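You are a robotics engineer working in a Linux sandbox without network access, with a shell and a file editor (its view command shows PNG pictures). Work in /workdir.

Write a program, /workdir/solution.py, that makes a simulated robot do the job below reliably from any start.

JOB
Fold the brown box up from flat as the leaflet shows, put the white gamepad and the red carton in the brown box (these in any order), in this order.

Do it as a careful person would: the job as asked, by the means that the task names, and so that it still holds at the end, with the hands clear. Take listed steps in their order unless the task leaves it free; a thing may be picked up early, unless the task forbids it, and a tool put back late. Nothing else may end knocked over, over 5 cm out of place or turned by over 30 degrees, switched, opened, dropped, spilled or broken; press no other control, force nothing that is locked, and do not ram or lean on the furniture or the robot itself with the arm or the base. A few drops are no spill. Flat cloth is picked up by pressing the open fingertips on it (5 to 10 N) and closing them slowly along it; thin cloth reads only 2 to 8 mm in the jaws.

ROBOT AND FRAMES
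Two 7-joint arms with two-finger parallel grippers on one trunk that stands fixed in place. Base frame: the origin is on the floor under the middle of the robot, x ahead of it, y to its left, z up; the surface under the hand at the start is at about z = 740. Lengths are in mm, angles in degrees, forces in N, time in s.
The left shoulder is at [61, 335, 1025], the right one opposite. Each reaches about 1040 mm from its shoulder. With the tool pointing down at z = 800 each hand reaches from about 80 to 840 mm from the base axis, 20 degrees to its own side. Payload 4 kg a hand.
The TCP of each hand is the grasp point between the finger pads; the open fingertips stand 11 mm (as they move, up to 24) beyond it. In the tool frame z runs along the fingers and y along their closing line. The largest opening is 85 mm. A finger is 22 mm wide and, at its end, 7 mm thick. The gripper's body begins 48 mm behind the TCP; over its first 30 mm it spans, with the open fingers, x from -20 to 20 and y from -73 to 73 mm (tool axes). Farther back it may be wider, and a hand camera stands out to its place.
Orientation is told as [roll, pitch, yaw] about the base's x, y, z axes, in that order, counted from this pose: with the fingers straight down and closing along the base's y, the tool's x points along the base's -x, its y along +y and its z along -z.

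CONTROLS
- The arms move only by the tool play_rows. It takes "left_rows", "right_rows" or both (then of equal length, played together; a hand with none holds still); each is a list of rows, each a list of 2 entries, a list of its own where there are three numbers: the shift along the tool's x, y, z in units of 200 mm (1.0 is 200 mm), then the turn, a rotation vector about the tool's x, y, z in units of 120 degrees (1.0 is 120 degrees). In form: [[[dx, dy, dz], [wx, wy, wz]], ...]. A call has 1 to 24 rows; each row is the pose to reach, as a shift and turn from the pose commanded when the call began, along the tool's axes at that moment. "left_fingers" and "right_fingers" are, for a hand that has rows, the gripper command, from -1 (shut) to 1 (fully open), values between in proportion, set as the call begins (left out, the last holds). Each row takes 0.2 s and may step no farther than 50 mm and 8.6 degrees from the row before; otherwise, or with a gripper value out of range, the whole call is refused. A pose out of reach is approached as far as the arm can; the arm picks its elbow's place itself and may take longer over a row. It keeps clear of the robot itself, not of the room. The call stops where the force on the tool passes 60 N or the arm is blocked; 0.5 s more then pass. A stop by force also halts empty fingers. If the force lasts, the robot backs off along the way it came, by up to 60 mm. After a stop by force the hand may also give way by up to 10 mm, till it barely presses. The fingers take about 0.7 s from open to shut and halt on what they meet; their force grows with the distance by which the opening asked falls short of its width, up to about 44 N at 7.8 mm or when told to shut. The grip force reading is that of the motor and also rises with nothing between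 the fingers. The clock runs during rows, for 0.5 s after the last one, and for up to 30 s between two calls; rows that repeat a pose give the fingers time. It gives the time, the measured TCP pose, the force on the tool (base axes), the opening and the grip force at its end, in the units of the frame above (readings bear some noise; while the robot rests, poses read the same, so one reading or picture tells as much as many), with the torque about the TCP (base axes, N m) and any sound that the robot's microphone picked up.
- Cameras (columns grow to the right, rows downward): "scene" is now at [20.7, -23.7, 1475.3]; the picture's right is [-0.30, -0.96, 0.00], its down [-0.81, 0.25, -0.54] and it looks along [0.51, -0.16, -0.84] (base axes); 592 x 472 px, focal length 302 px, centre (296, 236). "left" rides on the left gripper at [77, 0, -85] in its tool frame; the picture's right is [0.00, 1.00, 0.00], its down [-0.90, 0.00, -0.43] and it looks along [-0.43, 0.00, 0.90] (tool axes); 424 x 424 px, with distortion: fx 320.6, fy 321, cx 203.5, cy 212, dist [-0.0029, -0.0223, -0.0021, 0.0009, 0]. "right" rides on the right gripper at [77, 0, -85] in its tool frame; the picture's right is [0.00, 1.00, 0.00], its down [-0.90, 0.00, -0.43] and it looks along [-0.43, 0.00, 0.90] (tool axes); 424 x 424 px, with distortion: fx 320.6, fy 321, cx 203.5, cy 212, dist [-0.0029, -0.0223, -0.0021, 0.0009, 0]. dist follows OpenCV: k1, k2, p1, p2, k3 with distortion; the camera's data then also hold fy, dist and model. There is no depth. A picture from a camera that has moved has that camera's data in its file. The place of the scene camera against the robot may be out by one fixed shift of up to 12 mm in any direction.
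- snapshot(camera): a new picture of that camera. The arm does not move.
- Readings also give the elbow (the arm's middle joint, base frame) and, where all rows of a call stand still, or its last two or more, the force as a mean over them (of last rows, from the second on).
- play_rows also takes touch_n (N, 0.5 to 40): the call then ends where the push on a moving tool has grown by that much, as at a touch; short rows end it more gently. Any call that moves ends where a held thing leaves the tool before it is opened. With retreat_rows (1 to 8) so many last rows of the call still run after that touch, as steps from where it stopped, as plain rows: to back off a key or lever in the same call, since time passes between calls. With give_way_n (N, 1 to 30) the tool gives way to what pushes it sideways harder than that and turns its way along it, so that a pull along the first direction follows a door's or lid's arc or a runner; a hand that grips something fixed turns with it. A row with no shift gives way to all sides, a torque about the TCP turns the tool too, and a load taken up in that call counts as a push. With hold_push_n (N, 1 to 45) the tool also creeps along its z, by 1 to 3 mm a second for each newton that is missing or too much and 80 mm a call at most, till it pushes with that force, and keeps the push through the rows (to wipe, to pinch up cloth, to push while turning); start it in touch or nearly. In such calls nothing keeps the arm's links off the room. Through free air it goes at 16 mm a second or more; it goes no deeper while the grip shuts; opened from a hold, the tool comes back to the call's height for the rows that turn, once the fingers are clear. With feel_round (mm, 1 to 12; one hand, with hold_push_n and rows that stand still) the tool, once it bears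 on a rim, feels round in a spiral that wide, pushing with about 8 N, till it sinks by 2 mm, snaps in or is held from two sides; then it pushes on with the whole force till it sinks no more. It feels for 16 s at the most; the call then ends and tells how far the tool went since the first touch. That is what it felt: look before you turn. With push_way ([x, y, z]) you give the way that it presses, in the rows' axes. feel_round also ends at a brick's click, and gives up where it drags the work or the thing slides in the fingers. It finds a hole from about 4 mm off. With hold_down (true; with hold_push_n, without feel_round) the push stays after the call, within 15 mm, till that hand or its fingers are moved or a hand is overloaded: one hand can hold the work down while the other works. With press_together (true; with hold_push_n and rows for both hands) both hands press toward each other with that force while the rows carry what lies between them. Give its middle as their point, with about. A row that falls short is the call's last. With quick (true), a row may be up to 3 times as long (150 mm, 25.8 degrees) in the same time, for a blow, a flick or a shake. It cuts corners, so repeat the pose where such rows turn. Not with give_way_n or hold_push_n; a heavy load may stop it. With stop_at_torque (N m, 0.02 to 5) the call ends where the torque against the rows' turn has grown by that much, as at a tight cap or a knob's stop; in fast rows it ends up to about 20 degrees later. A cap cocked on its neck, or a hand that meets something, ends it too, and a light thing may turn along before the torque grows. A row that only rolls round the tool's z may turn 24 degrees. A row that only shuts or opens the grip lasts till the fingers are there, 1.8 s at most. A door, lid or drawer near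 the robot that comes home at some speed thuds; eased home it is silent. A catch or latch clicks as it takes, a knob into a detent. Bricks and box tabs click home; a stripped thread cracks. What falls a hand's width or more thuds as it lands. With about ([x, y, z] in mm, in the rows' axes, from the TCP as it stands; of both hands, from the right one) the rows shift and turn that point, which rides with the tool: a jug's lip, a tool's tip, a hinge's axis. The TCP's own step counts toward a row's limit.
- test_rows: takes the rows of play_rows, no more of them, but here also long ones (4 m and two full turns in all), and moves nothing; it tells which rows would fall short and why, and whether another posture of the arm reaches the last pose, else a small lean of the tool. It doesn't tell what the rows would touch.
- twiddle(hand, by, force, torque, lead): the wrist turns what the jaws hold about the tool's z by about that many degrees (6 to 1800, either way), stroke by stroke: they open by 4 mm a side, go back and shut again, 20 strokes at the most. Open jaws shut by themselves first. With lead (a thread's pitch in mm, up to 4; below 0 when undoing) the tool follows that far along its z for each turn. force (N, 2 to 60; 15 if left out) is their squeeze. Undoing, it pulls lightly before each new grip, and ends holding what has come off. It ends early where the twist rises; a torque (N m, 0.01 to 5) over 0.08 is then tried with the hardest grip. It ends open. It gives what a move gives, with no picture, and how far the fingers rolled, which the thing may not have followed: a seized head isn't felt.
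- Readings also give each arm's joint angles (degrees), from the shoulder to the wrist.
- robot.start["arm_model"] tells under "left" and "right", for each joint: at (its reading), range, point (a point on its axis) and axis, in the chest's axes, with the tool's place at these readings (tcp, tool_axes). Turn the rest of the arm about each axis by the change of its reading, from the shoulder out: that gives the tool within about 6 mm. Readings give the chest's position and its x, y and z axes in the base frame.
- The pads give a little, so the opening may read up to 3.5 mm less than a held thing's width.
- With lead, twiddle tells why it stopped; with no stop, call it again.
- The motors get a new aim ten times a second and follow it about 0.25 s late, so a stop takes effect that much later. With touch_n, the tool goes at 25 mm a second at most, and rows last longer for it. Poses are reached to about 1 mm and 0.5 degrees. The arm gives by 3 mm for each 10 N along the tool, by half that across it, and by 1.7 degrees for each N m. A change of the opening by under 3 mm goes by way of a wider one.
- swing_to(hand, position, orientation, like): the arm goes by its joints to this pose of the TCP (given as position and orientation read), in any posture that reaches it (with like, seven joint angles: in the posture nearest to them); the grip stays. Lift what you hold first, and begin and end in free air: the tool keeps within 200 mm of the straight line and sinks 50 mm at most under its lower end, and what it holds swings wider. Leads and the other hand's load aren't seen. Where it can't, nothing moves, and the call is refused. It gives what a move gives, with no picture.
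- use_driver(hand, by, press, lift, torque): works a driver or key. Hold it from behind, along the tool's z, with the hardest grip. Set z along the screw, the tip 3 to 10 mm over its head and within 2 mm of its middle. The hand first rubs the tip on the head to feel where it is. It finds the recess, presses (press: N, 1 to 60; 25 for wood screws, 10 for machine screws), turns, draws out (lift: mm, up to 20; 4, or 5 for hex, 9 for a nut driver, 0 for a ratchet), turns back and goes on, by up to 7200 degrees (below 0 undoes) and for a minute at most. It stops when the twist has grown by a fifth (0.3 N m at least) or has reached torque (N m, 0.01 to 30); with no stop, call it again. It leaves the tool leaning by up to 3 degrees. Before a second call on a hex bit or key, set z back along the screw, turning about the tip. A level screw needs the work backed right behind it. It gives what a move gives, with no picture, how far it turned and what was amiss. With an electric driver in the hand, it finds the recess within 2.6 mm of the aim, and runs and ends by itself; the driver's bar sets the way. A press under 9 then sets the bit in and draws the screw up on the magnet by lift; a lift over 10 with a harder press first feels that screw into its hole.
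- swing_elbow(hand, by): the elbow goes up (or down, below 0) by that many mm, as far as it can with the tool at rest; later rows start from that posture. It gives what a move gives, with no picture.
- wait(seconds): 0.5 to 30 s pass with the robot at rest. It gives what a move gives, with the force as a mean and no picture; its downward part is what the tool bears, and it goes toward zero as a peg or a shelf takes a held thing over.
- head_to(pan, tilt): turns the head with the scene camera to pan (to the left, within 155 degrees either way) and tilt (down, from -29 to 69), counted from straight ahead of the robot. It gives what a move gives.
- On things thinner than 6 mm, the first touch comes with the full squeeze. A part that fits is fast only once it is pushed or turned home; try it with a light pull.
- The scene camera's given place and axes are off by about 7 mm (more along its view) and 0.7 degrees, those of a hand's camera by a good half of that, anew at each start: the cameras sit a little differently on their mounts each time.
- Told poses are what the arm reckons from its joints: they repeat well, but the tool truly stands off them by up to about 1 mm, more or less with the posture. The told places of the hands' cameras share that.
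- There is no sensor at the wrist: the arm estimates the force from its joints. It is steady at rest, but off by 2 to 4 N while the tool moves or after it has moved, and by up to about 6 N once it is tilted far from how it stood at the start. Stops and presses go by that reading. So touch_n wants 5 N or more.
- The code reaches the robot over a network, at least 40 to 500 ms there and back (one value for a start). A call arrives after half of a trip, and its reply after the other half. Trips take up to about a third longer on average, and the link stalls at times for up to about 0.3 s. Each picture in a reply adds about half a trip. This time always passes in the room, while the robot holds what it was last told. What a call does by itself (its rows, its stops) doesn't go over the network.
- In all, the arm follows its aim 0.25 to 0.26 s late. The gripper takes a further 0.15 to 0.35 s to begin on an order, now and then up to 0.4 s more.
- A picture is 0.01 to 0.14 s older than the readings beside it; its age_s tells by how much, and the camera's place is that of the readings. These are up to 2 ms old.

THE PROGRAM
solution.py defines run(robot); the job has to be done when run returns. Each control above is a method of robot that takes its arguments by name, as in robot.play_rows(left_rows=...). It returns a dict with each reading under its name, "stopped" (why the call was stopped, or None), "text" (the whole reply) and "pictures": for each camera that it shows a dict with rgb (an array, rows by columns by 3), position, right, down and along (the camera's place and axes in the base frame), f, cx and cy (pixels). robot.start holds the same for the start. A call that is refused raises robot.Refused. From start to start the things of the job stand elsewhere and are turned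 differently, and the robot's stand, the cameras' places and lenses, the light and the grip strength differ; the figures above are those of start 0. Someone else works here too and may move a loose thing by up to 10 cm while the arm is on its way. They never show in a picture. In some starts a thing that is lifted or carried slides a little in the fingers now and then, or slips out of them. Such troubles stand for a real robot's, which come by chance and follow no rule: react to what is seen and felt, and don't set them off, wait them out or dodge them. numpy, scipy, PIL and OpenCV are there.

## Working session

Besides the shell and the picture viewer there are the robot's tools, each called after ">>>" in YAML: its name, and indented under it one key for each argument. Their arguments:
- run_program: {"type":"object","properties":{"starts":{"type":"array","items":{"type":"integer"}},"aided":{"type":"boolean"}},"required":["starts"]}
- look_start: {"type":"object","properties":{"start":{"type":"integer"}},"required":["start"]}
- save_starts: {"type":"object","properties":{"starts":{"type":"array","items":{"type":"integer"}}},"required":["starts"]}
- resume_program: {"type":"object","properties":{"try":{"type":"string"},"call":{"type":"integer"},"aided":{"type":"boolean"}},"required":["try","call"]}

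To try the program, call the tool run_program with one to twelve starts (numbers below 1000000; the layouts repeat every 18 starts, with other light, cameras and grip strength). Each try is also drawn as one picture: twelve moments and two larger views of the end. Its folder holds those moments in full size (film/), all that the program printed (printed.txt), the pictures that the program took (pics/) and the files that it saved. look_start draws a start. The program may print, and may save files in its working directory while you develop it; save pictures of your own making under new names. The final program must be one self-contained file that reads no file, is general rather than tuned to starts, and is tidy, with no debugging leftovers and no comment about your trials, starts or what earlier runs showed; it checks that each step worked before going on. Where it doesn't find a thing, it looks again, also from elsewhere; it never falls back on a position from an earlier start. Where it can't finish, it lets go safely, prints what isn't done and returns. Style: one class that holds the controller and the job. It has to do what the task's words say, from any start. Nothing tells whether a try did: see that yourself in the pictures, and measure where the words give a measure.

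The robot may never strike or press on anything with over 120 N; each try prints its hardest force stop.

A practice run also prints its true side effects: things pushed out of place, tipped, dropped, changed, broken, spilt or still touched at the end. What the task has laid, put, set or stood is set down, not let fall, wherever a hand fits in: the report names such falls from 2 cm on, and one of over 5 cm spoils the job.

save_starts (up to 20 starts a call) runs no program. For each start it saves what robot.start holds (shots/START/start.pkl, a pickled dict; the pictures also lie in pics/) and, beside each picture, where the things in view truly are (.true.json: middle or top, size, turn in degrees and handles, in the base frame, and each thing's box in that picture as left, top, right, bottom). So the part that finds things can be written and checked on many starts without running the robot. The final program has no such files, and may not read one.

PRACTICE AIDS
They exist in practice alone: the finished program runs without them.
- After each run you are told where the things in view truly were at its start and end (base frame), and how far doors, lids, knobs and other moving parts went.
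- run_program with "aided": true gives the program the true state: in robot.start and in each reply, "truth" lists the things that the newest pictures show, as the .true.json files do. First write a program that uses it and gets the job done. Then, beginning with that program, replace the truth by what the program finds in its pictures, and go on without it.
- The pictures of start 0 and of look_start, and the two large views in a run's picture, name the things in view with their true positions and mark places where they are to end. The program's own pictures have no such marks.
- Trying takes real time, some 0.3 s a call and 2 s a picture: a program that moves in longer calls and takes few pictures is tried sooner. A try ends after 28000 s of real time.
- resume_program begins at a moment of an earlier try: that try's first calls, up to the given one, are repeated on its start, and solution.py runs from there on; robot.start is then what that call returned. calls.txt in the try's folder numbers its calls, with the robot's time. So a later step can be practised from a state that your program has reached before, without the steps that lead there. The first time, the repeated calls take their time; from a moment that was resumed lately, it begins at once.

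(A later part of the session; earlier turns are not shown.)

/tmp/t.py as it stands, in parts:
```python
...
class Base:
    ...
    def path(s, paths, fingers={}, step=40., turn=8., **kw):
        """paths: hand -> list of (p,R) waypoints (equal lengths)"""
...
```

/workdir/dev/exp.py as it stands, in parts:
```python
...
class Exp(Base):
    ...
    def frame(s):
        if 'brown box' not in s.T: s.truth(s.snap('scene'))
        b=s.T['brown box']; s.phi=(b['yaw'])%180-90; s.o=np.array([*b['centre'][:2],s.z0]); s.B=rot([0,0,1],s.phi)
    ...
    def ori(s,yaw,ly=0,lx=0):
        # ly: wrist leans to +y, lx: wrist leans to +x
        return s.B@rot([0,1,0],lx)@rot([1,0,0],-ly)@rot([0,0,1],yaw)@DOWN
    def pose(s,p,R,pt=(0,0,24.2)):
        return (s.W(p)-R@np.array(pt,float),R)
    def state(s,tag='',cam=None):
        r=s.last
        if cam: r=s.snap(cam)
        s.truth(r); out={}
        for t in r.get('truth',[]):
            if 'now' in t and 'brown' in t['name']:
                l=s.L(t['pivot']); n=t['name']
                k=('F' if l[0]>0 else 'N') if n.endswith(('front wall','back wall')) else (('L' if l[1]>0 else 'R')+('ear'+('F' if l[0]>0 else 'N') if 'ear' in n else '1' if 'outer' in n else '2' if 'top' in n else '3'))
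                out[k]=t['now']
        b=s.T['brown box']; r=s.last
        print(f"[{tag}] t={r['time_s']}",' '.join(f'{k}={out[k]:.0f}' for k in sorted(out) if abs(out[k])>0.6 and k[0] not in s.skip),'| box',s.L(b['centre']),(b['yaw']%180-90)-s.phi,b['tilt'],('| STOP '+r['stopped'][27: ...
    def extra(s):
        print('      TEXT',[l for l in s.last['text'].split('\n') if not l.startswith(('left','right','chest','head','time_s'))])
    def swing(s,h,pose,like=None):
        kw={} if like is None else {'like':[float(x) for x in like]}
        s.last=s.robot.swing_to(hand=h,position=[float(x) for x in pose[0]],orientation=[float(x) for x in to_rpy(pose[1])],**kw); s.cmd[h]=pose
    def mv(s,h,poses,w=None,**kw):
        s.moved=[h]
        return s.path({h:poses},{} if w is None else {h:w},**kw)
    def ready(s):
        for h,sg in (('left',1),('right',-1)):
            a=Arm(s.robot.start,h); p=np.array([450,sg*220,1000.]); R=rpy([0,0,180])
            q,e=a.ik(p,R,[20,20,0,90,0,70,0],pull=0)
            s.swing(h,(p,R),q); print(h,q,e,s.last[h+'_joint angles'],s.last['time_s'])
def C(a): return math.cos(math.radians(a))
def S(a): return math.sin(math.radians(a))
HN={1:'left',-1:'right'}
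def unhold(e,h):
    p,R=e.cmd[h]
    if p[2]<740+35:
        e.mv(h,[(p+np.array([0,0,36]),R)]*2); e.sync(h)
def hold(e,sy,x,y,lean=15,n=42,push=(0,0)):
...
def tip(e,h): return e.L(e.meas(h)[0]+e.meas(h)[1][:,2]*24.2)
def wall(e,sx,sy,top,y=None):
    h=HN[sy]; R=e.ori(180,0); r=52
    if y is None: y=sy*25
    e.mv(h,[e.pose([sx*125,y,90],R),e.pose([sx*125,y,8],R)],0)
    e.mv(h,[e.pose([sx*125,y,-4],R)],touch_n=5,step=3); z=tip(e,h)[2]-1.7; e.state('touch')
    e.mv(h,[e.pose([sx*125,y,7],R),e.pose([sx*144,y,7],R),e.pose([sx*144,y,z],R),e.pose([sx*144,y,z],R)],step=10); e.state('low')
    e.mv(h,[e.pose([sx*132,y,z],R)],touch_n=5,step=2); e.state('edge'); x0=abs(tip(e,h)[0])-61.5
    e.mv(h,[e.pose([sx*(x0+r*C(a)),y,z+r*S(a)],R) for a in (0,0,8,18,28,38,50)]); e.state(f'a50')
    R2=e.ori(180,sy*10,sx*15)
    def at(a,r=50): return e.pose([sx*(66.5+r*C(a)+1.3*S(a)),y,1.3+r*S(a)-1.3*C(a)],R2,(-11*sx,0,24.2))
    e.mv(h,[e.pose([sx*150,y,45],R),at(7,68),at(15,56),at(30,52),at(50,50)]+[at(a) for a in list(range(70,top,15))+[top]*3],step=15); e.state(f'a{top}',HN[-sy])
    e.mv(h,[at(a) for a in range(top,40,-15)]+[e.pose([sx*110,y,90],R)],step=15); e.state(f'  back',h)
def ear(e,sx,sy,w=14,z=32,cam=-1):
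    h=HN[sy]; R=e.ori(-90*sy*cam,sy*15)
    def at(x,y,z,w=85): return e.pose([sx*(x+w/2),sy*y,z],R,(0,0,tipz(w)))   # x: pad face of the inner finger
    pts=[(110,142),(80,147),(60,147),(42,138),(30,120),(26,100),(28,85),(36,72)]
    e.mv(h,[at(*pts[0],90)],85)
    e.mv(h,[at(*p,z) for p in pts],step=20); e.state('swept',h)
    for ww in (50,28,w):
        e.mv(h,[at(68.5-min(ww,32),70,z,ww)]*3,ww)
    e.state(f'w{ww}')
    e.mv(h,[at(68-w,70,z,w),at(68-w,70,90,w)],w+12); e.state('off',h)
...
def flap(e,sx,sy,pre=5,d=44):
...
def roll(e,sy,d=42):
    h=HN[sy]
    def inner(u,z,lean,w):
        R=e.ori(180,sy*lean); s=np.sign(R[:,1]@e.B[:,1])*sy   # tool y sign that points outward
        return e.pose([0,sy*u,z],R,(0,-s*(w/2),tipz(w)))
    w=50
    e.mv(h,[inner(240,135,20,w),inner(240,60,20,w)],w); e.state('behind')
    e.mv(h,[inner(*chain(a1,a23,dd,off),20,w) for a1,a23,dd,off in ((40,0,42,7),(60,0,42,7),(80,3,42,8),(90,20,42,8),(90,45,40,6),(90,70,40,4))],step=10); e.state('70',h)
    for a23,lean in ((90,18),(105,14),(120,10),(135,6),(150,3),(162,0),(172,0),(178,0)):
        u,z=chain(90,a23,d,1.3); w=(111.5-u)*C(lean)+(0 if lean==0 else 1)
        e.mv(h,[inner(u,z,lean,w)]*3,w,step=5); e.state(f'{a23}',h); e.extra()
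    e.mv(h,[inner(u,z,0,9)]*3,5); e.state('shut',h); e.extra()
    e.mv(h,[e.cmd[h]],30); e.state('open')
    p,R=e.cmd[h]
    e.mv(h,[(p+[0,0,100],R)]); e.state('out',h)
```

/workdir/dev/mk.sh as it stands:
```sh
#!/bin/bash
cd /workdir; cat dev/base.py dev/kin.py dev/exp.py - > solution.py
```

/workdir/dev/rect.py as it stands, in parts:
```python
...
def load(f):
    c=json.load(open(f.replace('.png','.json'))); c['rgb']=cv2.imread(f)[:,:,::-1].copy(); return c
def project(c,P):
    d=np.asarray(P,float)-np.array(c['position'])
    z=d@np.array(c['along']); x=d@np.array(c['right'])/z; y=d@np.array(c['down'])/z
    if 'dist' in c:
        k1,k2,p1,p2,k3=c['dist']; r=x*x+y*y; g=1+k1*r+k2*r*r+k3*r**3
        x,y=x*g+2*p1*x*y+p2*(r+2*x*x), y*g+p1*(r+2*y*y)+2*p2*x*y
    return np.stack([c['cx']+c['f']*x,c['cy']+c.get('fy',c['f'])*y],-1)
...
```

>>> resume_program:
  try: "017_start2"
  call: 10
  aided: true

```text
start 2: the program ran to its end; ended at 171 s after 30 calls; force stops 0; side effects: return box is still touched; picture: runs/022_start2/film.png
truly, at the start (base frame, mm): brown box middle [434.0, -15.0, 741.0], turned -87.0 degrees; white gamepad middle [491.0, -409.0, 752.0], turned -12.0 degrees; brown box inside top [438.0, -14.0, 743.0], turned -87.0 degrees; red carton middle [642.0, -335.0, 755.0], turned -66.0 degrees; brown box right inner wall middle [445.0, -224.0, 741.0], turned to 0.0 degrees (shut 90.0, open 0.0); brown box back wall middle [532.0, -10.0, 741.0], turned to 0.0 degrees (shut 90.0, open 0.0); brown box left outer wall middle [427.0, 125.0, 741.0], turned to 0.0 degrees (shut 90.0, open 0.0); brown box left back ear middle [524.0, 125.0, 741.0], turned to 0.0 degrees (shut 90.0, open 0.0); brown box right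 wall top middle [443.0, -189.0, 741.0], turned to 0.0 degrees (shut 90.0, open 0.0); brown box left wall top middle [425.0, 160.0, 741.0], turned to 0.0 degrees (shut 90.0, open 0.0); brown box front wall middle [336.0, -20.0, 741.0], turned to 0.0 degrees (shut 90.0, open 0.0); brown box left front ear middle [331.0, 115.0, 741.0], turned to 0.0 degrees (shut 90.0, open 0.0); brown box left inner wall middle [424.0, 194.0, 741.0], turned to 0.0 degrees (shut 90.0, open 0.0); brown box right outer wall middle [441.0, -154.0, 741.0], turned to 0.0 degrees (shut 90.0, open 0.0); brown box right front ear middle [344.0, -154.0, 741.0], turned to 0.0 degrees (shut 90.0, open 0.0); brown box right back ear middle [538.0, -144.0, 741.0], turned to 0.0 degrees (shut 90.0, open 0.0)
truly, at the end (base frame, mm): brown box middle [435.0, -15.0, 741.0], turned -88.0 degrees; white gamepad middle [491.0, -409.0, 752.0], turned -12.0 degrees; brown box inside top [439.0, -15.0, 743.0], turned -88.0 degrees; red carton middle [642.0, -335.0, 755.0], turned -66.0 degrees; brown box back wall middle [533.0, -12.0, 748.0], turned to 11.1 degrees (shut 90.0, open 0.0); brown box front wall middle [337.0, -19.0, 742.0], turned to 0.1 degrees (shut 90.0, open 0.0); brown box left outer wall middle [430.0, 125.0, 742.0], turned to 0.1 degrees (shut 90.0, open 0.0); brown box left front ear middle [333.0, 116.0, 742.0], turned to 0.1 degrees (shut 90.0, open 0.0); brown box right back ear middle [536.0, -146.0, 747.0], turned to 0.0 degrees (shut 90.0, open 0.0); brown box left wall top middle [428.0, 159.0, 742.0], turned to -0.0 degrees (shut 90.0, open 0.0); brown box left back ear middle [526.0, 123.0, 747.0], turned to 0.0 degrees (shut 90.0, open 0.0); brown box right outer wall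 middle [440.0, -155.0, 742.0], turned to 0.0 degrees (shut 90.0, open 0.0); brown box left inner wall middle [427.0, 194.0, 742.0], turned to -0.0 degrees (shut 90.0, open 0.0); brown box right wall top middle [442.0, -190.0, 742.0], turned to -0.0 degrees (shut 90.0, open 0.0); brown box right front ear middle [344.0, -154.0, 742.0], turned to 0.0 degrees (shut 90.0, open 0.0); brown box right inner wall middle [443.0, -224.0, 742.0], turned to -0.0 degrees (shut 90.0, open 0.0)
truly, parts that move: brown box right inner wall turns from 90 (shut) to 0 (open) degrees: 0 at the start, 0 to 0 on the way, -0 at the end; brown box back wall turns from 90 (shut) to 0 (open) degrees: 0 at the start, 0 to 44.1 on the way, 11.1 at the end; brown box left outer wall turns from 90 (shut) to 0 (open) degrees: 0 at the start, 0 to 0.1 on the way, 0.1 at the end; brown box left back ear turns from 90 (shut) to 0 (open) degrees: 0 at the start, 0 to 0.1 on the way, 0 at the end; brown box right wall top turns from 90 (shut) to 0 (open) degrees: 0 at the start, 0 to 0 on the way, -0 at the end; brown box left wall top turns from 90 (shut) to 0 (open) degrees: 0 at the start, 0 to 0 on the way, -0 at the end; brown box front wall turns from 90 (shut) to 0 (open) degrees: 0 at the start, 0 to 0.1 on the way, 0.1 at the end; brown box left front ear turns from 90 (shut) to 0 (open) degrees: 0 at the start, 0 to 0.1 on the way, 0.1 at the end
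[a135 0s] t=40.6 F=11 | box [0. 0. 1.] 0.0 0   r tip[ 35.5 -24.   29.5] err8.9 F[ 0.1  0.1 -0.3] w0.0
[  back] t=43.1 F=11 | box [0. 0. 1.] 0.0 0   r tip[103.4 -24.4  25.9] err9.8 F[-0.5  0.1  0.7] w0.0
[a135 0s] t=46.4 F=11 | box [ 1. -0.  1.] 0.0 0   r tip[ 35.6 -24.2  29.4] err8.9 F[ 0.   1.  -0.1] w0.0
[  back] t=48.8 F=11 | box [ 1. -0.  1.] 0.0 0   r tip[103.3 -23.7  25.7] err10.0 F[-2.8 -1.6  0.5] w0.0
[a135 20s] t=73.5 F=11 | box [ 1. -0.  1.] 0.0 0   r tip[ 35.2 -24.   29.4] err9.2 F[ 0.8  0.6 -0.1] w0.0
[  back] t=76.0 F=11 | box [ 1. -0.  1.] 0.0 0   r tip[103.3 -24.6  25.5] err10.1 F[-1.6 -0.6  0.2] w0.0
[a135 0s] t=79.2 F=11 | box [ 1. -0.  1.] 0.0 0   r tip[ 35.1 -23.9  29.5] err9.3 F[ 0.9  0.7 -0.2] w0.0
[  back] t=81.5 F=11 | box [ 1. -0.  1.] 0.0 0   r tip[103.3 -24.3  25.1] err10.3 F[ 0.1 -0.6  0.8] w0.0
[later] t=103.3 F=11 | box [ 1. -0.  1.] 0.0 0   r tip[103.3 -24.2  25.6] err10.1 F[-1.2 -1.3 -0.7] w0.0
[a150 0s] t=106.7 F=11 | box [ 1. -0.  1.] 0.0 0   r tip[ 27.1 -24.5  19.6] err9.4 F[-0.5  0.2  0.8] w0.0
[  back] t=109.4 F=11 | box [ 2.  -0.1  1. ] 0.0 0   r tip[103.7 -24.   25.6] err9.7 F[-2.5  1.7 -0.7] w0.0
[a150 20s] t=133.9 F=11 | box [ 2.  -0.1  1. ] 0.0 0   r tip[ 27.6 -24.4  19.8] err8.9 F[ 0.1 -0.6 -0.2] w0.0
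[  back] t=136.4 F=11 | box [ 2.  -0.1  1. ] 0.0 0   r tip[103.8 -24.4  25.2] err9.9 F[-1.2  0.3  0.6] w0.0
[a162 0s] t=140.2 F=11 | box [ 2.  -0.1  1. ] 0.0 0   r tip[ 23.3 -24.1  11. ] err8.8 F[ 0.8 -0.1 -0.4] w0.0
[  back] t=143.0 F=11 | box [ 2.  -0.1  1. ] 0.0 0   r tip[105.3 -24.5  23.4] err10.0 F[-1.7  0.8  0.1] w0.0
[a162 20s] t=167.7 F=11 | box [ 2.  -0.1  1. ] 0.0 0   r tip[ 23.  -23.7  11.2] err9.0 F[-2.   0.5 -1.4] w0.0
[  back] t=170.5 F=11 | box [ 2.  -0.1  1. ] 0.0 0   r tip[105.1 -24.   23.5] err10.1 F[-1.5  1.  -0.1] w0.0
```

```bash
cd /workdir; dev/mk.sh <<'E'
def run(robot):
    e=Exp(robot); e.skip='L'; h='right'; sx=1; sy=-1; y=-25
    R2=e.ori(180,sy*10,sx*15)
    def at(a,r=48): return e.pose([sx*(66.5+r*C(a)+1.3*S(a)),y,1.3+r*S(a)-1.3*C(a)],R2,(-11*sx,0,24.2))
    def cyc(top,wait,back=40):
        e.mv(h,[at(a) for a in list(range(70,top,15))+[top]*2],step=15)
        if wait: e.last=robot.wait(seconds=wait)
        e.state(f'a{top} {wait}s','left')
        e.mv(h,[at(a) for a in range(top,back,-15)],step=15); e.state(f'  back',h)
    e.mv(h,[at(50)])
    cyc(135,0); cyc(135,20); cyc(135,0)
    e.last=robot.wait(seconds=20); e.state('later',h)
    cyc(150,0); cyc(150,20); cyc(160,0); cyc(160,20)
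E
```

```text
(no output)
```

>>> resume_program:
  try: "017_start2"
  call: 14
  aided: true

```text
start 2: the program ran to its end; ended at 178 s after 34 calls; force stops 0; side effects: return box is still touched; picture: runs/023_start2/film.png
truly, at the start (base frame, mm): brown box middle [434.0, -15.0, 741.0], turned -87.0 degrees; white gamepad middle [491.0, -409.0, 752.0], turned -12.0 degrees; brown box inside top [438.0, -14.0, 743.0], turned -87.0 degrees; red carton middle [642.0, -335.0, 755.0], turned -66.0 degrees; brown box right inner wall middle [445.0, -224.0, 741.0], turned to 0.0 degrees (shut 90.0, open 0.0); brown box back wall middle [532.0, -10.0, 741.0], turned to 0.0 degrees (shut 90.0, open 0.0); brown box left outer wall middle [427.0, 125.0, 741.0], turned to 0.0 degrees (shut 90.0, open 0.0); brown box left back ear middle [524.0, 125.0, 741.0], turned to 0.0 degrees (shut 90.0, open 0.0); brown box right wall top middle [443.0, -189.0, 741.0], turned to 0.0 degrees (shut 90.0, open 0.0); brown box left wall top middle [425.0, 160.0, 741.0], turned to 0.0 degrees (shut 90.0, open 0.0); brown box front wall middle [336.0, -20.0, 741.0], turned to 0.0 degrees (shut 90.0, open 0.0); brown box left front ear middle [331.0, 115.0, 741.0], turned to 0.0 degrees (shut 90.0, open 0.0); brown box left inner wall middle [424.0, 194.0, 741.0], turned to 0.0 degrees (shut 90.0, open 0.0); brown box right outer wall middle [441.0, -154.0, 741.0], turned to 0.0 degrees (shut 90.0, open 0.0); brown box right front ear middle [344.0, -154.0, 741.0], turned to 0.0 degrees (shut 90.0, open 0.0); brown box right back ear middle [538.0, -144.0, 741.0], turned to 0.0 degrees (shut 90.0, open 0.0)
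truly, at the end (base frame, mm): brown box middle [434.0, -15.0, 741.0], turned -88.0 degrees; white gamepad middle [491.0, -409.0, 752.0], turned -12.0 degrees; brown box inside top [438.0, -15.0, 743.0], turned -88.0 degrees; red carton middle [642.0, -335.0, 755.0], turned -66.0 degrees; brown box back wall middle [500.0, -13.0, 773.0], turned to 92.0 degrees (shut 90.0, open 0.0); brown box front wall middle [336.0, -19.0, 742.0], turned to 0.1 degrees (shut 90.0, open 0.0); brown box left outer wall middle [429.0, 125.0, 742.0], turned to 0.1 degrees (shut 90.0, open 0.0); brown box left front ear middle [333.0, 116.0, 742.0], turned to 0.1 degrees (shut 90.0, open 0.0); brown box right back ear middle [519.0, -143.0, 772.0], turned to -30.0 degrees (shut 90.0, open 0.0); brown box left wall top middle [428.0, 159.0, 742.0], turned to -0.0 degrees (shut 90.0, open 0.0); brown box left back ear middle [510.0, 118.0, 772.0], turned to -30.0 degrees (shut 90.0, open 0.0); brown box left inner wall middle [427.0, 194.0, 742.0], turned to -0.0 degrees (shut 90.0, open 0.0); brown box right outer wall middle [439.0, -155.0, 742.0], turned to 0.0 degrees (shut 90.0, open 0.0); brown box right wall top middle [441.0, -190.0, 742.0], turned to -0.0 degrees (shut 90.0, open 0.0); brown box right front ear middle [343.0, -154.0, 742.0], turned to 0.0 degrees (shut 90.0, open 0.0); brown box right inner wall middle [442.0, -224.0, 742.0], turned to -0.0 degrees (shut 90.0, open 0.0)
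truly, parts that move: brown box right inner wall turns from 90 (shut) to 0 (open) degrees: 0 at the start, 0 to 0 on the way, -0 at the end; brown box back wall turns from 90 (shut) to 0 (open) degrees: 0 at the start, 0 to 153.9 on the way, 92 at the end; brown box left outer wall turns from 90 (shut) to 0 (open) degrees: 0 at the start, 0 to 0.1 on the way, 0.1 at the end; brown box left back ear turns from 90 (shut) to 0 (open) degrees: 0 at the start, -55 to 0 on the way, -30 at the end; brown box right wall top turns from 90 (shut) to 0 (open) degrees: 0 at the start, 0 to 0 on the way, -0 at the end; brown box left wall top turns from 90 (shut) to 0 (open) degrees: 0 at the start, 0 to 0 on the way, -0 at the end; brown box front wall turns from 90 (shut) to 0 (open) degrees: 0 at the start, 0 to 0.1 on the way, 0.1 at the end; brown box left front ear turns from 90 (shut) to 0 (open) degrees: 0 at the start, 0 to 0.1 on the way, 0.1 at the end
[a135 0s] t=49.4 F=134 RearF=-9 | box [ 1. -0.  1.] 0.0 0   r tip[ 45.3 -25.4  33.8] err1.3 F[ 3.3 -1.6  1.8] w0.0
[  back] t=52.7 F=78 RearF=-9 | box [ 1. -0.  1.] 0.0 0   r tip[112.4 -26.1  31.1] err1.2 F[-2.  -0.1  1. ] w0.0
[a135 20s] t=76.9 F=134 RearF=-9 | box [ 1. -0.  1.] 0.0 0   r tip[ 45.6 -25.2  33.9] err1.5 F[ 4.6 -0.5  0.8] w0.0
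[  back] t=80.1 F=78 RearF=-9 | box [ 1. -0.  1.] 0.0 0   r tip[112.1 -26.   31.3] err0.9 F[-1.1 -0.8  0.2] w0.0
[a135 0s] t=83.3 F=134 RearF=-9 | box [ 1. -0.  1.] 0.0 0   r tip[ 45.7 -25.3  34. ] err1.7 F[4.7 0.1 1.1] w0.0
[  back] t=86.6 F=78 RearF=-9 | box [ 1. -0.  1.] 0.0 0   r tip[112.6 -25.9  31.3] err1.0 F[-0.7  0.3  0.4] w0.0
[later] t=108.4 F=78 RearF=-9 | box [ 1. -0.  1.] 0.0 0   r tip[112.4 -25.6  31.4] err0.7 F[-1.  -1.2 -0.6] w0.0
[a150 0s] t=111.9 F=143 RearF=-20 | box [ 1. -0.  1.] 0.0 0   r tip[ 41.1 -25.7  28. ] err6.5 F[6.2 0.4 7.3] w0.0
[  back] t=115.1 F=81 RearF=-10 | box [ 1. -0.  1.] 0.0 0   r tip[112.8 -25.8  31.1] err1.1 F[-1.8 -0.7 -0.7] w0.0
[a150 20s] t=139.5 F=144 RearF=-22 | box [ 1. -0.  1.] 0.0 0   r tip[ 40.2 -25.3  27.4] err5.5 F[ 5.3 -0.6  7.5] w0.0
[  back] t=142.8 F=85 RearF=-9 | box [ 1. -0.  1.] 0.0 0   r tip[112.2 -26.2  31.5] err1.2 F[-0.8 -0.3 -0.1] w0.0
[a160 0s] t=146.3 F=148 RearF=-29 | box [ 1. -0.  1.] 0.0 0   r tip[ 39.1 -25.3  25.4] err11.3 F[ 4.3 -2.5 14.6] w0.0
[  back] t=149.6 F=86 RearF=-12 | box [ 1. -0.  1.] 0.0 0   r tip[106.1 -25.6  37. ] err0.6 F[-2.3 -0.7  1.3] w0.0
[a160 20s] t=173.9 F=154 RearF=-55 | box [ 1. -0.  1.] 0.0 0   r tip[ 35.9 -25.5  20.7] err5.7 F[ 3.2 -0.2  7.8] w0.0
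[  back] t=177.2 F=92 RearF=-30 | box [ 1. -0.  1.] 0.0 0   r tip[105.6 -25.8  36.5] err0.9 F[-1.6  0.5  0. ] w0.0
```

```bash
cd /workdir; python3 - <<'E'
s=open('dev/exp.py').read()
s=s.replace("""w{r[h+'_grip_width']}" for h""","""w{r[h+'_grip_width']} el{r[h+'_elbow'][1]:.0f}" for h""")
s=s.replace("""    def extra(s):
        print('      TEXT',[l for l in s.last['text'].split('\\n') if not l.startswith(('left','right','chest','head','time_s'))])""","""    def extra(s):
        t=[l for l in s.last['text'].split('\\n') if not l.startswith(('left','right','chest','head','time_s','stopped in'))]
        if t and t!=getattr(s,'lt',None): print('      TEXT',t,[k for k in s.last if not k.startswith(('left','right','chest','head'))])
        s.lt=t""")
s=s.replace("""        return s.path({h:poses},{} if w is None else {h:w},**kw)""","""        r=s.path({h:poses},{} if w is None else {h:w},**kw); s.extra()
        if r and 'held thing' in r: r=s.path({h:poses[-1:]},{},**kw); s.extra()
        return r""")
s=s.replace("""+[top]*3],step=15); e.state(f'a{top}',HN[-sy])""","""+[top]],step=15); e.last=e.robot.wait(seconds=10); e.state(f'a{top}',HN[-sy])""")
s=s.replace("def at(x,y,z,w=85)","def at(x,y,z,w=50)").replace("pts=[(110,142),(80,147),(60,147),(42,138),(30,120),(26,100),(28,85),(36,72)]","pts=[(125,130),(100,138),(80,140),(62,138),(46,130),(34,116),(30,100),(31,85),(38,72)]").replace("e.mv(h,[at(*pts[0],90)],85)","e.mv(h,[at(*pts[0],90)],50)").replace("for ww in (50,28,w):","for ww in (28,w):").replace("def ear(e,sx,sy,w=14,z=32","def ear(e,sx,sy,w=14,z=37")
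s=s.replace("e.state(f'{a23}',h); e.extra()","e.state(f'{a23}')").replace("; e.state('touch')","").replace("; e.state('low')","").replace("e.state('edge'); ","")
open('dev/exp.py','w').write(s)
E
dev/mk.sh <<'E'
def away(e,sy):
    h=HN[sy]; unhold(e,h); p=tip(e,h)
    e.mv(h,[e.pose([p[0],p[1],max(p[2],110)],e.cmd[h][1]),e.pose([0,sy*200,130],e.ori(180,sy*10))])
def run(robot):
    e=Exp(robot); e.ready()
    hold(e,1,-35,45,push=(-5,0)); e.frame()
    wall(e,1,-1,156); away(e,-1)
    hold(e,1,35,45,push=(5,0)); e.frame()
    wall(e,-1,-1,156); away(e,-1)
    for sy in (-1,1):
        for sx in (1,-1):
            hold(e,-sy,sx*42,-sy*55,20); e.frame()
            ear(e,sx,sy); away(e,sy)
        if sy<0: away(e,1)
    for sy in (1,-1):
        e.skip='R' if sy>0 else 'L'
        hold(e,-sy,0,-sy*10,22,push=(-8,0)); e.frame()
        flap(e,1,sy); e.frame()
        roll(e,sy); away(e,sy); away(e,-sy)
    e.skip=''; e.state('end','scene')
E
```

```text
(no output)
```

>>> run_program:
  starts: [2]
  aided: true

```text
start 2: the program ran to its end; ended at 330 s after 144 calls; force stops 1, the hardest at 60 N; side effects: none; picture: runs/024_start2/film.png
truly, at the start (base frame, mm): brown box middle [434.0, -15.0, 741.0], turned -87.0 degrees; white gamepad middle [491.0, -409.0, 752.0], turned -12.0 degrees; brown box inside top [438.0, -14.0, 743.0], turned -87.0 degrees; red carton middle [642.0, -335.0, 755.0], turned -66.0 degrees; brown box right inner wall middle [445.0, -224.0, 741.0], turned to 0.0 degrees (shut 90.0, open 0.0); brown box back wall middle [532.0, -10.0, 741.0], turned to 0.0 degrees (shut 90.0, open 0.0); brown box left outer wall middle [427.0, 125.0, 741.0], turned to 0.0 degrees (shut 90.0, open 0.0); brown box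 left back ear middle [524.0, 125.0, 741.0], turned to 0.0 degrees (shut 90.0, open 0.0); brown box right wall top middle [443.0, -189.0, 741.0], turned to 0.0 degrees (shut 90.0, open 0.0); brown box left wall top middle [425.0, 160.0, 741.0], turned to 0.0 degrees (shut 90.0, open 0.0); brown box front wall middle [336.0, -20.0, 741.0], turned to 0.0 degrees (shut 90.0, open 0.0); brown box left front ear middle [331.0, 115.0, 741.0], turned to 0.0 degrees (shut 90.0, open 0.0); brown box left inner wall middle [424.0, 194.0, 741.0], turned to 0.0 degrees (shut 90.0, open 0.0); brown box right outer wall middle [441.0, -154.0, 741.0], turned to 0.0 degrees (shut 90.0, open 0.0); brown box right front ear middle [344.0, -154.0, 741.0], turned to 0.0 degrees (shut 90.0, open 0.0); brown box right back ear middle [538.0, -144.0, 741.0], turned to 0.0 degrees (shut 90.0, open 0.0)
truly, at the end (base frame, mm): brown box middle [439.0, -18.0, 741.0], turned -94.0 degrees; white gamepad middle [491.0, -409.0, 752.0], turned -12.0 degrees; brown box inside top [443.0, -18.0, 743.0], turned -94.0 degrees; brown box right inner wall middle [423.0, -226.0, 742.0], turned to -0.2 degrees (shut 90.0, open 0.0); brown box left inner wall middle [456.0, 191.0, 742.0], turned to -0.4 degrees (shut 90.0, open 0.0); brown box right back ear middle [493.0, -157.0, 772.0], turned to 10.9 degrees (shut 90.0, open 0.0); brown box right wall top middle [426.0, -192.0, 742.0], turned to -0.7 degrees (shut 90.0, open 0.0); brown box left wall top middle [453.0, 157.0, 742.0], turned to -0.8 degrees (shut 90.0, open 0.0); brown box left back ear middle [519.0, 111.0, 772.0], turned to 1.2 degrees (shut 90.0, open 0.0); brown box left front ear middle [383.0, 122.0, 772.0], turned to 1.4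 degrees (shut 90.0, open 0.0); brown box right front ear middle [362.0, -147.0, 772.0], turned to 2.4 degrees (shut 90.0, open 0.0); brown box left outer wall middle [450.0, 122.0, 742.0], turned to 0.6 degrees (shut 90.0, open 0.0); brown box right outer wall middle [428.0, -157.0, 742.0], turned to 0.4 degrees (shut 90.0, open 0.0); red tube cap middle [405.0, 291.0, 750.0], turned 90.0 degrees; swab tube middle [405.0, 354.0, 780.0], turned -90.0 degrees; brown box back wall middle [509.0, -23.0, 773.0], turned to 84.2 degrees (shut 90.0, open 0.0)
truly, parts that move: brown box right inner wall turns from 90 (shut) to 0 (open) degrees: 0 at the start, -0.2 to 0 on the way, -0.2 at the end; brown box back wall turns from 90 (shut) to 0 (open) degrees: 0 at the start, 0 to 146.7 on the way, 84.2 at the end; brown box left outer wall turns from 90 (shut) to 0 (open) degrees: 0 at the start, -0.9 to 0.9 on the way, 0.6 at the end; brown box left back ear turns from 90 (shut) to 0 (open) degrees: 0 at the start, -27.9 to 16.8 on the way, 1.2 at the end; brown box right wall top turns from 90 (shut) to 0 (open) degrees: 0 at the start, -0.7 to 2 on the way, -0.7 at the end; brown box left wall top turns from 90 (shut) to 0 (open) degrees: 0 at the start, -1.1 to 1.3 on the way, -0.8 at the end; brown box front wall turns from 90 (shut) to 0 (open) degrees: 0 at the start, 0 to 147.8 on the way, 86.6 at the end; brown box left front ear turns from 90 (shut) to 0 (open) degrees: 0 at the start, -31.2 to 19.9 on the way, 1.4 at the end
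 ['the right upper arm leant on something, up to 20 N', 'stops so far: 1, the hardest at 60 N'] ['stopped', 'text', 'time_s', 'the right upper arm leant on something, up to 20 N', 'stops so far', 'truth', 'pictures']
[behind] t=295.7 F=84 N=87 R2=-1 RearF=11 RearN=2 | box [0. 0. 1.] 0.0 0   r tip[   0.9 -262.    54. ] err3.1 F[-0.3  0.3  0.6] w50.0 el-429
      TEXT ['the right upper arm leant on something, up to 19 N', 'stops so far: 1, the hardest at 60 N'] ['stopped', 'text', 'time_s', 'the right upper arm leant on something, up to 19 N', 'stops so far', 'truth', 'pictures']
[70] t=301.6 F=84 N=87 R2=-1 RearF=11 RearN=2 | box [0. 0. 1.] 0.0 0   r tip[  0.9 -90.6  78.5] err1.6 F[-0.9 -1.7  0.3] w50.0 el-322
      TEXT ['stops so far: 1, the hardest at 60 N'] ['stopped', 'text', 'time_s', 'stops so far', 'truth', 'pictures']
[90] t=305.0 F=84 N=87 R2=-1 RearF=11 RearN=2 | box [0. 0. 1.] 0.0 0   r tip[  1.1 -83.3  62.6] err1.9 F[-1.6 -1.4 -0.9] w48.5 el-303
[105] t=306.7 F=84 N=87 R2=-1 RearF=11 RearN=2 | box [0. 0. 1.] 0.0 0   r tip[  0.9 -85.2  53. ] err1.2 F[-1.5  0.4 -0.3] w48.5 el-278
[120] t=308.5 F=84 N=87 R2=-1 RearF=11 RearN=2 | box [0. 0. 1.] 0.0 0   r tip[  0.8 -87.4  43.8] err1.3 F[-0.9  0.9 -1.3] w46.4 el-250
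[135] t=310.2 F=84 N=87 R2=-1 RearF=11 RearN=2 | box [0. 0. 1.] 0.0 0   r tip[  1.4 -90.8  36.4] err1.7 F[-1.3  0.6 -0.7] w41.1 el-229
[150] t=311.9 F=84 N=87 R2=-1 RearF=11 RearN=2 | box [0. 0. 1.] 0.0 0   r tip[  0.8 -95.   30. ] err1.5 F[-0.1  1.3 -0.8] w32.5 el-212
[162] t=313.5 F=84 N=87 R2=-1 RearF=11 RearN=2 | box [0. 0. 1.] 0.0 0   r tip[  0.4 -98.9  25.9] err0.8 F[-0.1  0.4  1.5] w24.5 el-195
[172] t=315.0 F=84 N=87 R2=-1 RearF=11 RearN=2 | box [0. 0. 1.] 0.0 0   r tip[   1.  -101.8   23.6] err1.7 F[-0.6  2.1 -0.4] w17.2 el-197
[178] t=317.1 F=84 N=87 R2=-1 RearF=11 RearN=2 | box [0. 0. 1.] 0.0 0   r tip[   1.2 -104.5   22.5] err1.5 F[-1.6  1.5  0.4] w12.4 el-198
[shut] t=318.6 F=84 N=87 R2=-1 RearF=11 RearN=2 | box [0. 0. 1.] 0.0 0   r tip[   1.1 -102.4   22.4] err1.6 F[-1.1 -0.3 -0.1] w5.6 el-196
[open] t=320.8 F=84 N=87 R2=-1 RearF=11 RearN=2 | box [1.  0.1 1. ] 0.0 0   r tip[   0.7 -102.3   23.6] err1.3 F[-0.4 -0.3 -0.5] w30.4 el-197
[out] t=322.7 F=84 N=87 R2=-1 RearF=11 RearN=2 | box [1.  0.1 1. ] 0.0 0   r tip[   0.8 -102.6  123.1] err1.1 F[-1.2 -0.2 -0.8] w30.4 el-229
[end] t=329.0 F=84 L2=-1 LearF=1 LearN=1 R2=-1 RearF=11 RearN=2 | box [-0.3  3.   1. ] 1.0 0   l tip[ -0.7 199.7 131. ] err1.4 F[-0.2 -1.3  1.3] w0.0 el303
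```

```bash
cd /workdir; sed "s/\['stopped', 'text'.*//" runs/024_start2/printed.txt | cut -c1-200 | sed -n 3,40p; ls runs/024_start2/pics/*.png | head -n 14 | tail -n 11 | xargs -n1 basename | tr '\n' ' '
```

```text
[hold] t=23.0  | box [0. 0. 1.] 0.0 0   l tip[-35.2  44.9   2.3] err0.0 F[-6.   0.4 42.3] w0.0 el231
[a50] t=34.3 F=44 | box [-1.   0.1  1. ] -1.0 0   r tip[120.5 -26.8  45.1] err9.0 F[ 9.9 -0.9  2.6] w0.0 el-174
[a156] t=50.0 F=147 LearF=-28 RearF=-28 | box [-1.   0.1  1. ] -1.0 0   r tip[ 36.1 -25.1  25.6] err7.0 F[ 3.3 -1.  10.7] w0.0 el-225
[  back] t=55.0 F=87 LearF=-13 RearF=-13 | box [-1.   0.1  1. ] -1.0 0   r tip[111.8 -25.6  89. ] err2.2 F[-0.5  0.4 -1.1] w0.0 el-184
[hold] t=65.3 F=87 LearF=-13 RearF=-13 | box [-0.9  1.1  1. ] -1.0 0   l tip[35.7 44.2  2.2] err0.0 F[ 0.5  1.8 41.2] w0.0 el237
[a50] t=76.8 F=87 LearF=-13 N=40 RearF=-13 | box [ 3.  -0.1  1. ] 1.0 0   r tip[-122.2  -28.4   40.9] err9.9 F[-16.   -3.7   5.5] w0.0 el-176
[a156] t=92.5 F=87 LearF=-13 LearN=-31 N=148 RearF=-13 RearN=-31 | box [ 3.  -0.1  1. ] 1.0 0   r tip[-32.7 -24.5  25. ] err5.1 F[-5.8 -0.9 10.6] w0.0 el-176
[  back] t=96.5 F=87 LearF=-13 LearN=-15 N=88 RearF=-13 RearN=-15 | box [ 3.  -0.1  1. ] 1.0 0   r tip[-110.2  -25.6   89.3] err0.9 F[-1.8 -0.4 -1.5] w0.0 el-209
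[hold] t=106.6 F=87 LearF=-13 LearN=-15 N=88 RearF=-13 RearN=-15 | box [0. 1. 1.] 2.0 0   l tip[42.  55.1  2.4] err0.0 F[-2.1 -1.1 42.1] w0.0 el286
[swept] t=113.6 F=94 L1=1 LearF=-13 LearN=-15 N=88 R2=2 RearF=33 RearN=-15 | box [-14.2  12.    1. ] -9.0 0   r tip[ 67.1 -76.7  40.3] err6.9 F[ 4.9 -5.7  5.3] w51.7 el-337
[w14] t=117.6 F=90 L1=1 LearF=-13 LearN=-15 N=88 R2=1 RearF=13 RearN=-15 | box [-14.2  12.    1. ] -9.0 0   r tip[ 61.3 -71.6  36.6] err1.7 F[-0.3  1.4 -0.1] w13.6 el-335
[off] t=120.4 F=87 L1=1 LearF=-13 LearN=-15 N=88 R2=1 RearF=13 RearN=-15 | box [-14.2  12.    1. ] -9.0 0   r tip[ 61.2 -71.3  88.7] err2.1 F[-1.3  1.3  0.5] w26.4 el-343
[hold] t=132.0 F=87 L1=1 LearF=-13 LearN=-15 N=88 R2=1 RearF=13 RearN=-15 | box [-14.2  12.    1. ] -9.0 0   l tip[-41.4  54.6   2.3] err0.0 F[-1.2  1.7 41.7] w0.0 el277
[swept] t=138.7 F=87 L1=1 LearF=-13 LearN=-15 N=99 R1=-1 R2=2 RearF=13 RearN=21 | box [17.  12.5  2. ] 10.0 0   r tip[-64.6 -75.5  36. ] err3.9 F[-5.6 -4.5  3.1] w50.8 el-283
[w14] t=143.7 F=87 L1=1 LearF=-13 LearN=-15 N=88 R2=1 RearF=13 RearN=2 | box [16.  12.4  1. ] 10.0 0   r tip[-61.8 -70.7  35.8] err1.5 F[ 0.6 -1.4 -0.8] w13.6 el-286
[off] t=145.7 F=87 L1=1 LearF=-13 LearN=-15 N=88 R2=1 RearF=13 RearN=2 | box [16.  12.4  1. ] 10.0 0   r tip[-60.7 -70.9  90.5] err0.9 F[-0.4  0.1 -0.4] w25.7 el-313
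[hold] t=160.6 F=87 LearF=-13 LearN=-15 N=88 R2=1 RearF=13 RearN=2 | box [10.  11.9  1. ] 10.0 0   r tip[ 42.4 -55.7   2.5] err0.0 F[-1.6  0.4 40.7] w0.0 el-294
[swept] t=168.1 F=99 L1=-1 L2=1 LearF=17 LearN=-15 N=88 R2=2 RearF=12 RearN=2 | box [ -5.2 -13.6   2. ] 4.0 0   l tip[65.  94.3 35.4] err22.3 F[ 3.7 34.9  1.9] w53.6 el342
[w14] t=172.6 F=99 L1=-1 L2=1 LearF=16 LearN=-15 N=88 R2=2 RearF=11 RearN=2 | box [ -0.4 -16.    2. ] 1.0 0   l tip[62.2 89.6 34.7] err19.4 F[ 0.5 28.8 -0.4] w32.8 el336
      TEXT ['stops so far: 1, the hardest at 60 N'] 
[off] t=179.1 F=84 LearF=1 LearN=-15 N=88 R2=1 RearF=11 RearN=2 | box [ -3.1 -12.8   1. ] 2.0 0 | STOP d): the force on the tool passed its limit   l tip[61.1 71.4 59.6] err0.0 F[ 0.5 -0.3  1.1] w27.5
[hold] t=190.4 F=84 LearF=1 LearN=-15 N=88 R2=1 RearF=11 RearN=2 | box [ -3.1 -12.8   1. ] 2.0 0   r tip[-41.6 -54.9   2.7] err0.0 F[-2.   2.9 43.6] w0.0 el-294
[swept] t=197.3 F=84 L2=1 LearF=1 LearN=20 N=96 R2=1 RearF=11 RearN=2 | box [ 18.3 -15.3   1. ] -11.0 0   l tip[-64.9  75.   35.7] err3.5 F[-1.3  3.   1.5] w50.3 el276
[w14] t=201.1 F=84 L2=1 LearF=1 LearN=1 N=88 R2=1 RearF=11 RearN=2 | box [ 17.3 -15.2   1. ] -11.0 0   l tip[-62.4  71.6  36.5] err1.7 F[ 1.1 -0.   0.2] w14.5 el278
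[off] t=203.2 F=84 L2=1 LearF=1 LearN=1 N=88 R2=1 RearF=11 RearN=2 | box [ 17.3 -15.2   1. ] -11.0 0   l tip[-61.6  71.6  90. ] err1.5 F[ 0.3  0.2 -0.1] w26.4 el305
[hold] t=214.6 F=84 L2=1 LearF=1 LearN=1 N=88 | box [ 11.3 -14.5   1. ] -12.0 0   r tip[ 0.2 -9.7  2.6] err0.0 F[-5.6  2.3 42.4] w0.0 el-281
[up] t=227.0 F=84 L1=1 L2=-1 LearF=1 LearN=1 N=88 | box [-1.  -0.1  1. ] 1.0 0   l tip[65.1 63.  79.6] err1.5 F[0.3 0.6 1.1] w0.0 el261
[back] t=230.2 F=84 L1=1 L2=-1 LearF=1 LearN=1 N=88 | box [-1.  -0.1  1. ] 1.0 0   l tip[ 66.1 162.8  92.8] err1.6 F[-2.  -0.7  0.5] w0.0 el309
[free] t=231.8 F=84 L1=1 L2=-1 LearF=1 LearN=1 N=88 | box [-1.  -0.1  1. ] 1.0 0   l tip[ 86.2 162.3 133.5] err1.4 F[0.3 0.3 0.1] w0.0 el309
[behind] t=234.6 F=84 L1=1 L2=-1 LearF=1 LearN=1 N=88 | box [0. 0. 1.] 0.0 0   l tip[  0.8 263.3  51.2] err1.0 F[ 0.7 -0.3  1.1] w50.3 el408
[70] t=240.4 F=84 L1=1 L2=-1 LearF=1 LearN=1 N=88 | box [0. 0. 1.] 0.0 0   l tip[-0.1 91.2 77.9] err1.0 F[0.9 0.4 1.7] w50.3 el303
[90] t=243.3 F=84 L1=1 L2=-1 LearF=1 LearN=1 N=88 | box [0. 0. 1.] 0.0 0   l tip[-0.  84.2 61.8] err1.2 F[0.5 0.6 0.7] w48.8 el284
[105] t=245.0 F=84 L1=1 L2=-1 LearF=1 LearN=1 N=88 | box [0. 0. 1.] 0.0 0   l tip[ 0.6 85.7 51.7] err1.3 F[1.  0.5 0.2] w48.8 el259
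[120] t=247.3 F=84 L1=1 L2=-1 LearF=1 LearN=1 N=88 | box [1.  0.1 1. ] 0.0 0   l tip[ 0.8 88.4 43.2] err1.1 F[-0.3 -0.6  1.9] w46.8 el235
[135] t=249.1 F=84 L1=1 L2=-1 LearF=1 LearN=1 N=88 | box [1.  0.1 1. ] 0.0 0   l tip[ 0.3 91.4 35.3] err0.9 F[-0.3  0.2  0.9] w40.8 el212
[150] t=250.8 F=84 L1=1 L2=-1 LearF=1 LearN=1 N=88 | box [1.  0.1 1. ] 0.0 0   l tip[ 0.1 95.6 28.7] err1.0 F[ 0.1 -0.7  0.1] w32.8 el197
[162] t=252.4 F=84 L1=1 L2=-1 LearF=1 LearN=1 N=88 | box [1.  0.1 1. ] 0.0 0   l tip[ 0.3 99.7 25.2] err0.7 F[ 0.7 -0.6  0.4] w24.0 el181
[172] t=253.9 F=84 L1=1 L2=-1 LearF=1 LearN=1 N=88 | box [1.  0.1 1. ] 0.0 0   l tip[  0.3 102.7  21.9] err1.6 F[ 0.6 -0.4  0.4] w16.8 el181
019_left.png 021_right.png 040_left.png 042_right.png 053_right.png 058_right.png 068_right.png 073_right.png 084_left.png 089_left.png 099_left.png 
```

```bash
cd /workdir; python3 - <<'E'
import json,glob
for s in range(18):
    T={}
    for f in glob.glob(f'shots/{s}/pics/*.true.json'):
        d=json.load(open(f))
        for t in (d if isinstance(d,list) else d.get('things',d)): T[t['name']]=t
    g=lambda n:(f"{T[n]['centre'][0]:.0f},{T[n]['centre'][1]:.0f},{T[n]['yaw']:.0f}" if n in T else '-')
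    b=T.get('brown box')
    print(s,'cap',g('red tube cap'),'leaf',g('card box leaflet'),'box',g('brown box'),'phi',b and b['yaw']%180-90,'pad',g('white gamepad'),'cart',g('red carton'))
E
cat dev/rect.py; ls runs/024_start2/pics/*scene.png
```

```text
0 cap 405,291,90 leaf - box 477,-23,73 phi -17.0 pad 464,-344,137 cart 598,-240,-177
1 cap 455,291,90 leaf - box 516,-27,129 phi 39.0 pad 463,-399,66 cart 578,-341,-172
2 cap - leaf - box 434,-15,-87 phi 3.0 pad 491,-409,-12 cart 642,-335,-66
3 cap 405,291,90 leaf - box 515,51,62 phi -28.0 pad 471,-350,3 cart 589,-245,-131
4 cap 605,291,90 leaf - box 626,17,81 phi -9.0 pad 726,-367,55 cart 562,-404,-145
5 cap - leaf - box 398,-155,75 phi -15.0 pad 537,-368,-12 cart 562,-180,-9
6 cap 405,291,90 leaf - box 513,-55,-94 phi -4.0 pad 534,-390,-77 cart 372,-284,61
7 cap 405,291,90 leaf - box 529,-48,88 phi -2.0 pad 458,-380,139 cart 585,-379,45
8 cap - leaf - box 415,9,-83 phi 7.0 pad 442,-353,-59 cart 546,-376,-76
9 cap 505,241,90 leaf - box 637,-93,107 phi 17.0 pad 572,-384,-7 cart 711,-429,-27
10 cap 305,241,90 leaf - box 415,-93,-98 phi -8.0 pad 368,-397,67 cart 564,-289,-141
11 cap 455,191,90 leaf - box 614,-88,-100 phi -10.0 pad 493,-481,165 cart 623,-443,-127
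12 cap 405,291,90 leaf - box 480,6,142 phi 52.0 pad 447,-415,-28 cart 468,-309,-79
13 cap - leaf - box 355,-5,-54 phi 36.0 pad 533,-343,-149 cart 288,-321,-147
14 cap 505,291,90 leaf - box 576,48,71 phi -19.0 pad 655,-265,9 cart 656,-376,15
15 cap 455,241,90 leaf - box 576,-56,-129 phi -39.0 pad 632,-408,-125 cart 702,-245,85
16 cap - leaf 797,-87,-104 box 459,-66,-108 phi -18.0 pad 443,-351,-21 cart 596,-336,15
17 cap 405,291,90 leaf - box 460,-36,101 phi 11.0 pad 474,-370,-162 cart 639,-196,-37
import json,numpy as np,cv2,math
def load(f):
    c=json.load(open(f.replace('.png','.json'))); c['rgb']=cv2.imread(f)[:,:,::-1].copy(); return c
def project(c,P):
    d=np.asarray(P,float)-np.array(c['position'])
    z=d@np.array(c['along']); x=d@np.array(c['right'])/z; y=d@np.array(c['down'])/z
    if 'dist' in c:
        k1,k2,p1,p2,k3=c['dist']; r=x*x+y*y; g=1+k1*r+k2*r*r+k3*r**3
        x,y=x*g+2*p1*x*y+p2*(r+2*x*x), y*g+p1*(r+2*y*y)+2*p2*x*y
    return np.stack([c['cx']+c['f']*x,c['cy']+c.get('fy',c['f'])*y],-1)
def rect(c,o,phi,xr,yr,s,z=743):
    # image right = -y local, image down = -x local
    xs=np.arange(xr[1],xr[0],-1/s); ys=np.arange(yr[1],yr[0],-1/s)
    X,Y=np.meshgrid(xs,ys,indexing='ij'); a=math.radians(phi)
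    P=np.stack([o[0]+X*math.cos(a)-Y*math.sin(a),o[1]+X*math.sin(a)+Y*math.cos(a),X*0+z],-1)
    uv=project(c,P).astype(np.float32)
    return cv2.remap(c['rgb'],uv[...,0],uv[...,1],cv2.INTER_CUBIC)
def ticks(im,xr,yr,s,step=20):
    im=im.copy()
    for x in range(-400,401,step):
        for y in range(-400,401,step):
            cv2.circle(im,(int((yr[1]-y)*s),int((xr[1]-x)*s)),1,(0,0,255),-1)
        cv2.putText(im,str(x),(0,int((xr[1]-x)*s)+4),0,0.4,(0,0,255))
        cv2.putText(im,str(x),(int((yr[1]-x)*s)-12,10),0,0.4,(0,0,255))
    return im
runs/024_start2/pics/000_scene.png
runs/024_start2/pics/116_scene.png
runs/024_start2/pics/119_scene.png
runs/024_start2/pics/151_scene.png
runs/024_start2/pics/154_scene.png
runs/024_start2/pics/176_scene.png
```

```bash
cd /workdir; python3 - <<'E'
import sys; sys.path.insert(0,'dev')
from rect import *
out=[]
for f in ('runs/024_start2/pics/176_scene.png','shots/12/pics/000_scene.png'):
    c=load(f); im=cv2.resize(c['rgb'],None,fx=2,fy=2,interpolation=cv2.INTER_CUBIC)
    for y,col in ((-460,(255,0,0)),(-500,(0,160,0)),(-540,(0,0,255))):
        for z in (740,0):
            for x in range(0,1000,50):
                u=project(c,[x,y,z])*2+0.5; cv2.circle(im,(int(u[0]),int(u[1])),1,col,-1)
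    out.append(im[:,560:])
cv2.imwrite('pics/m.png',np.hstack(out)[:,:,::-1])
E
```

```text
(no output)
```

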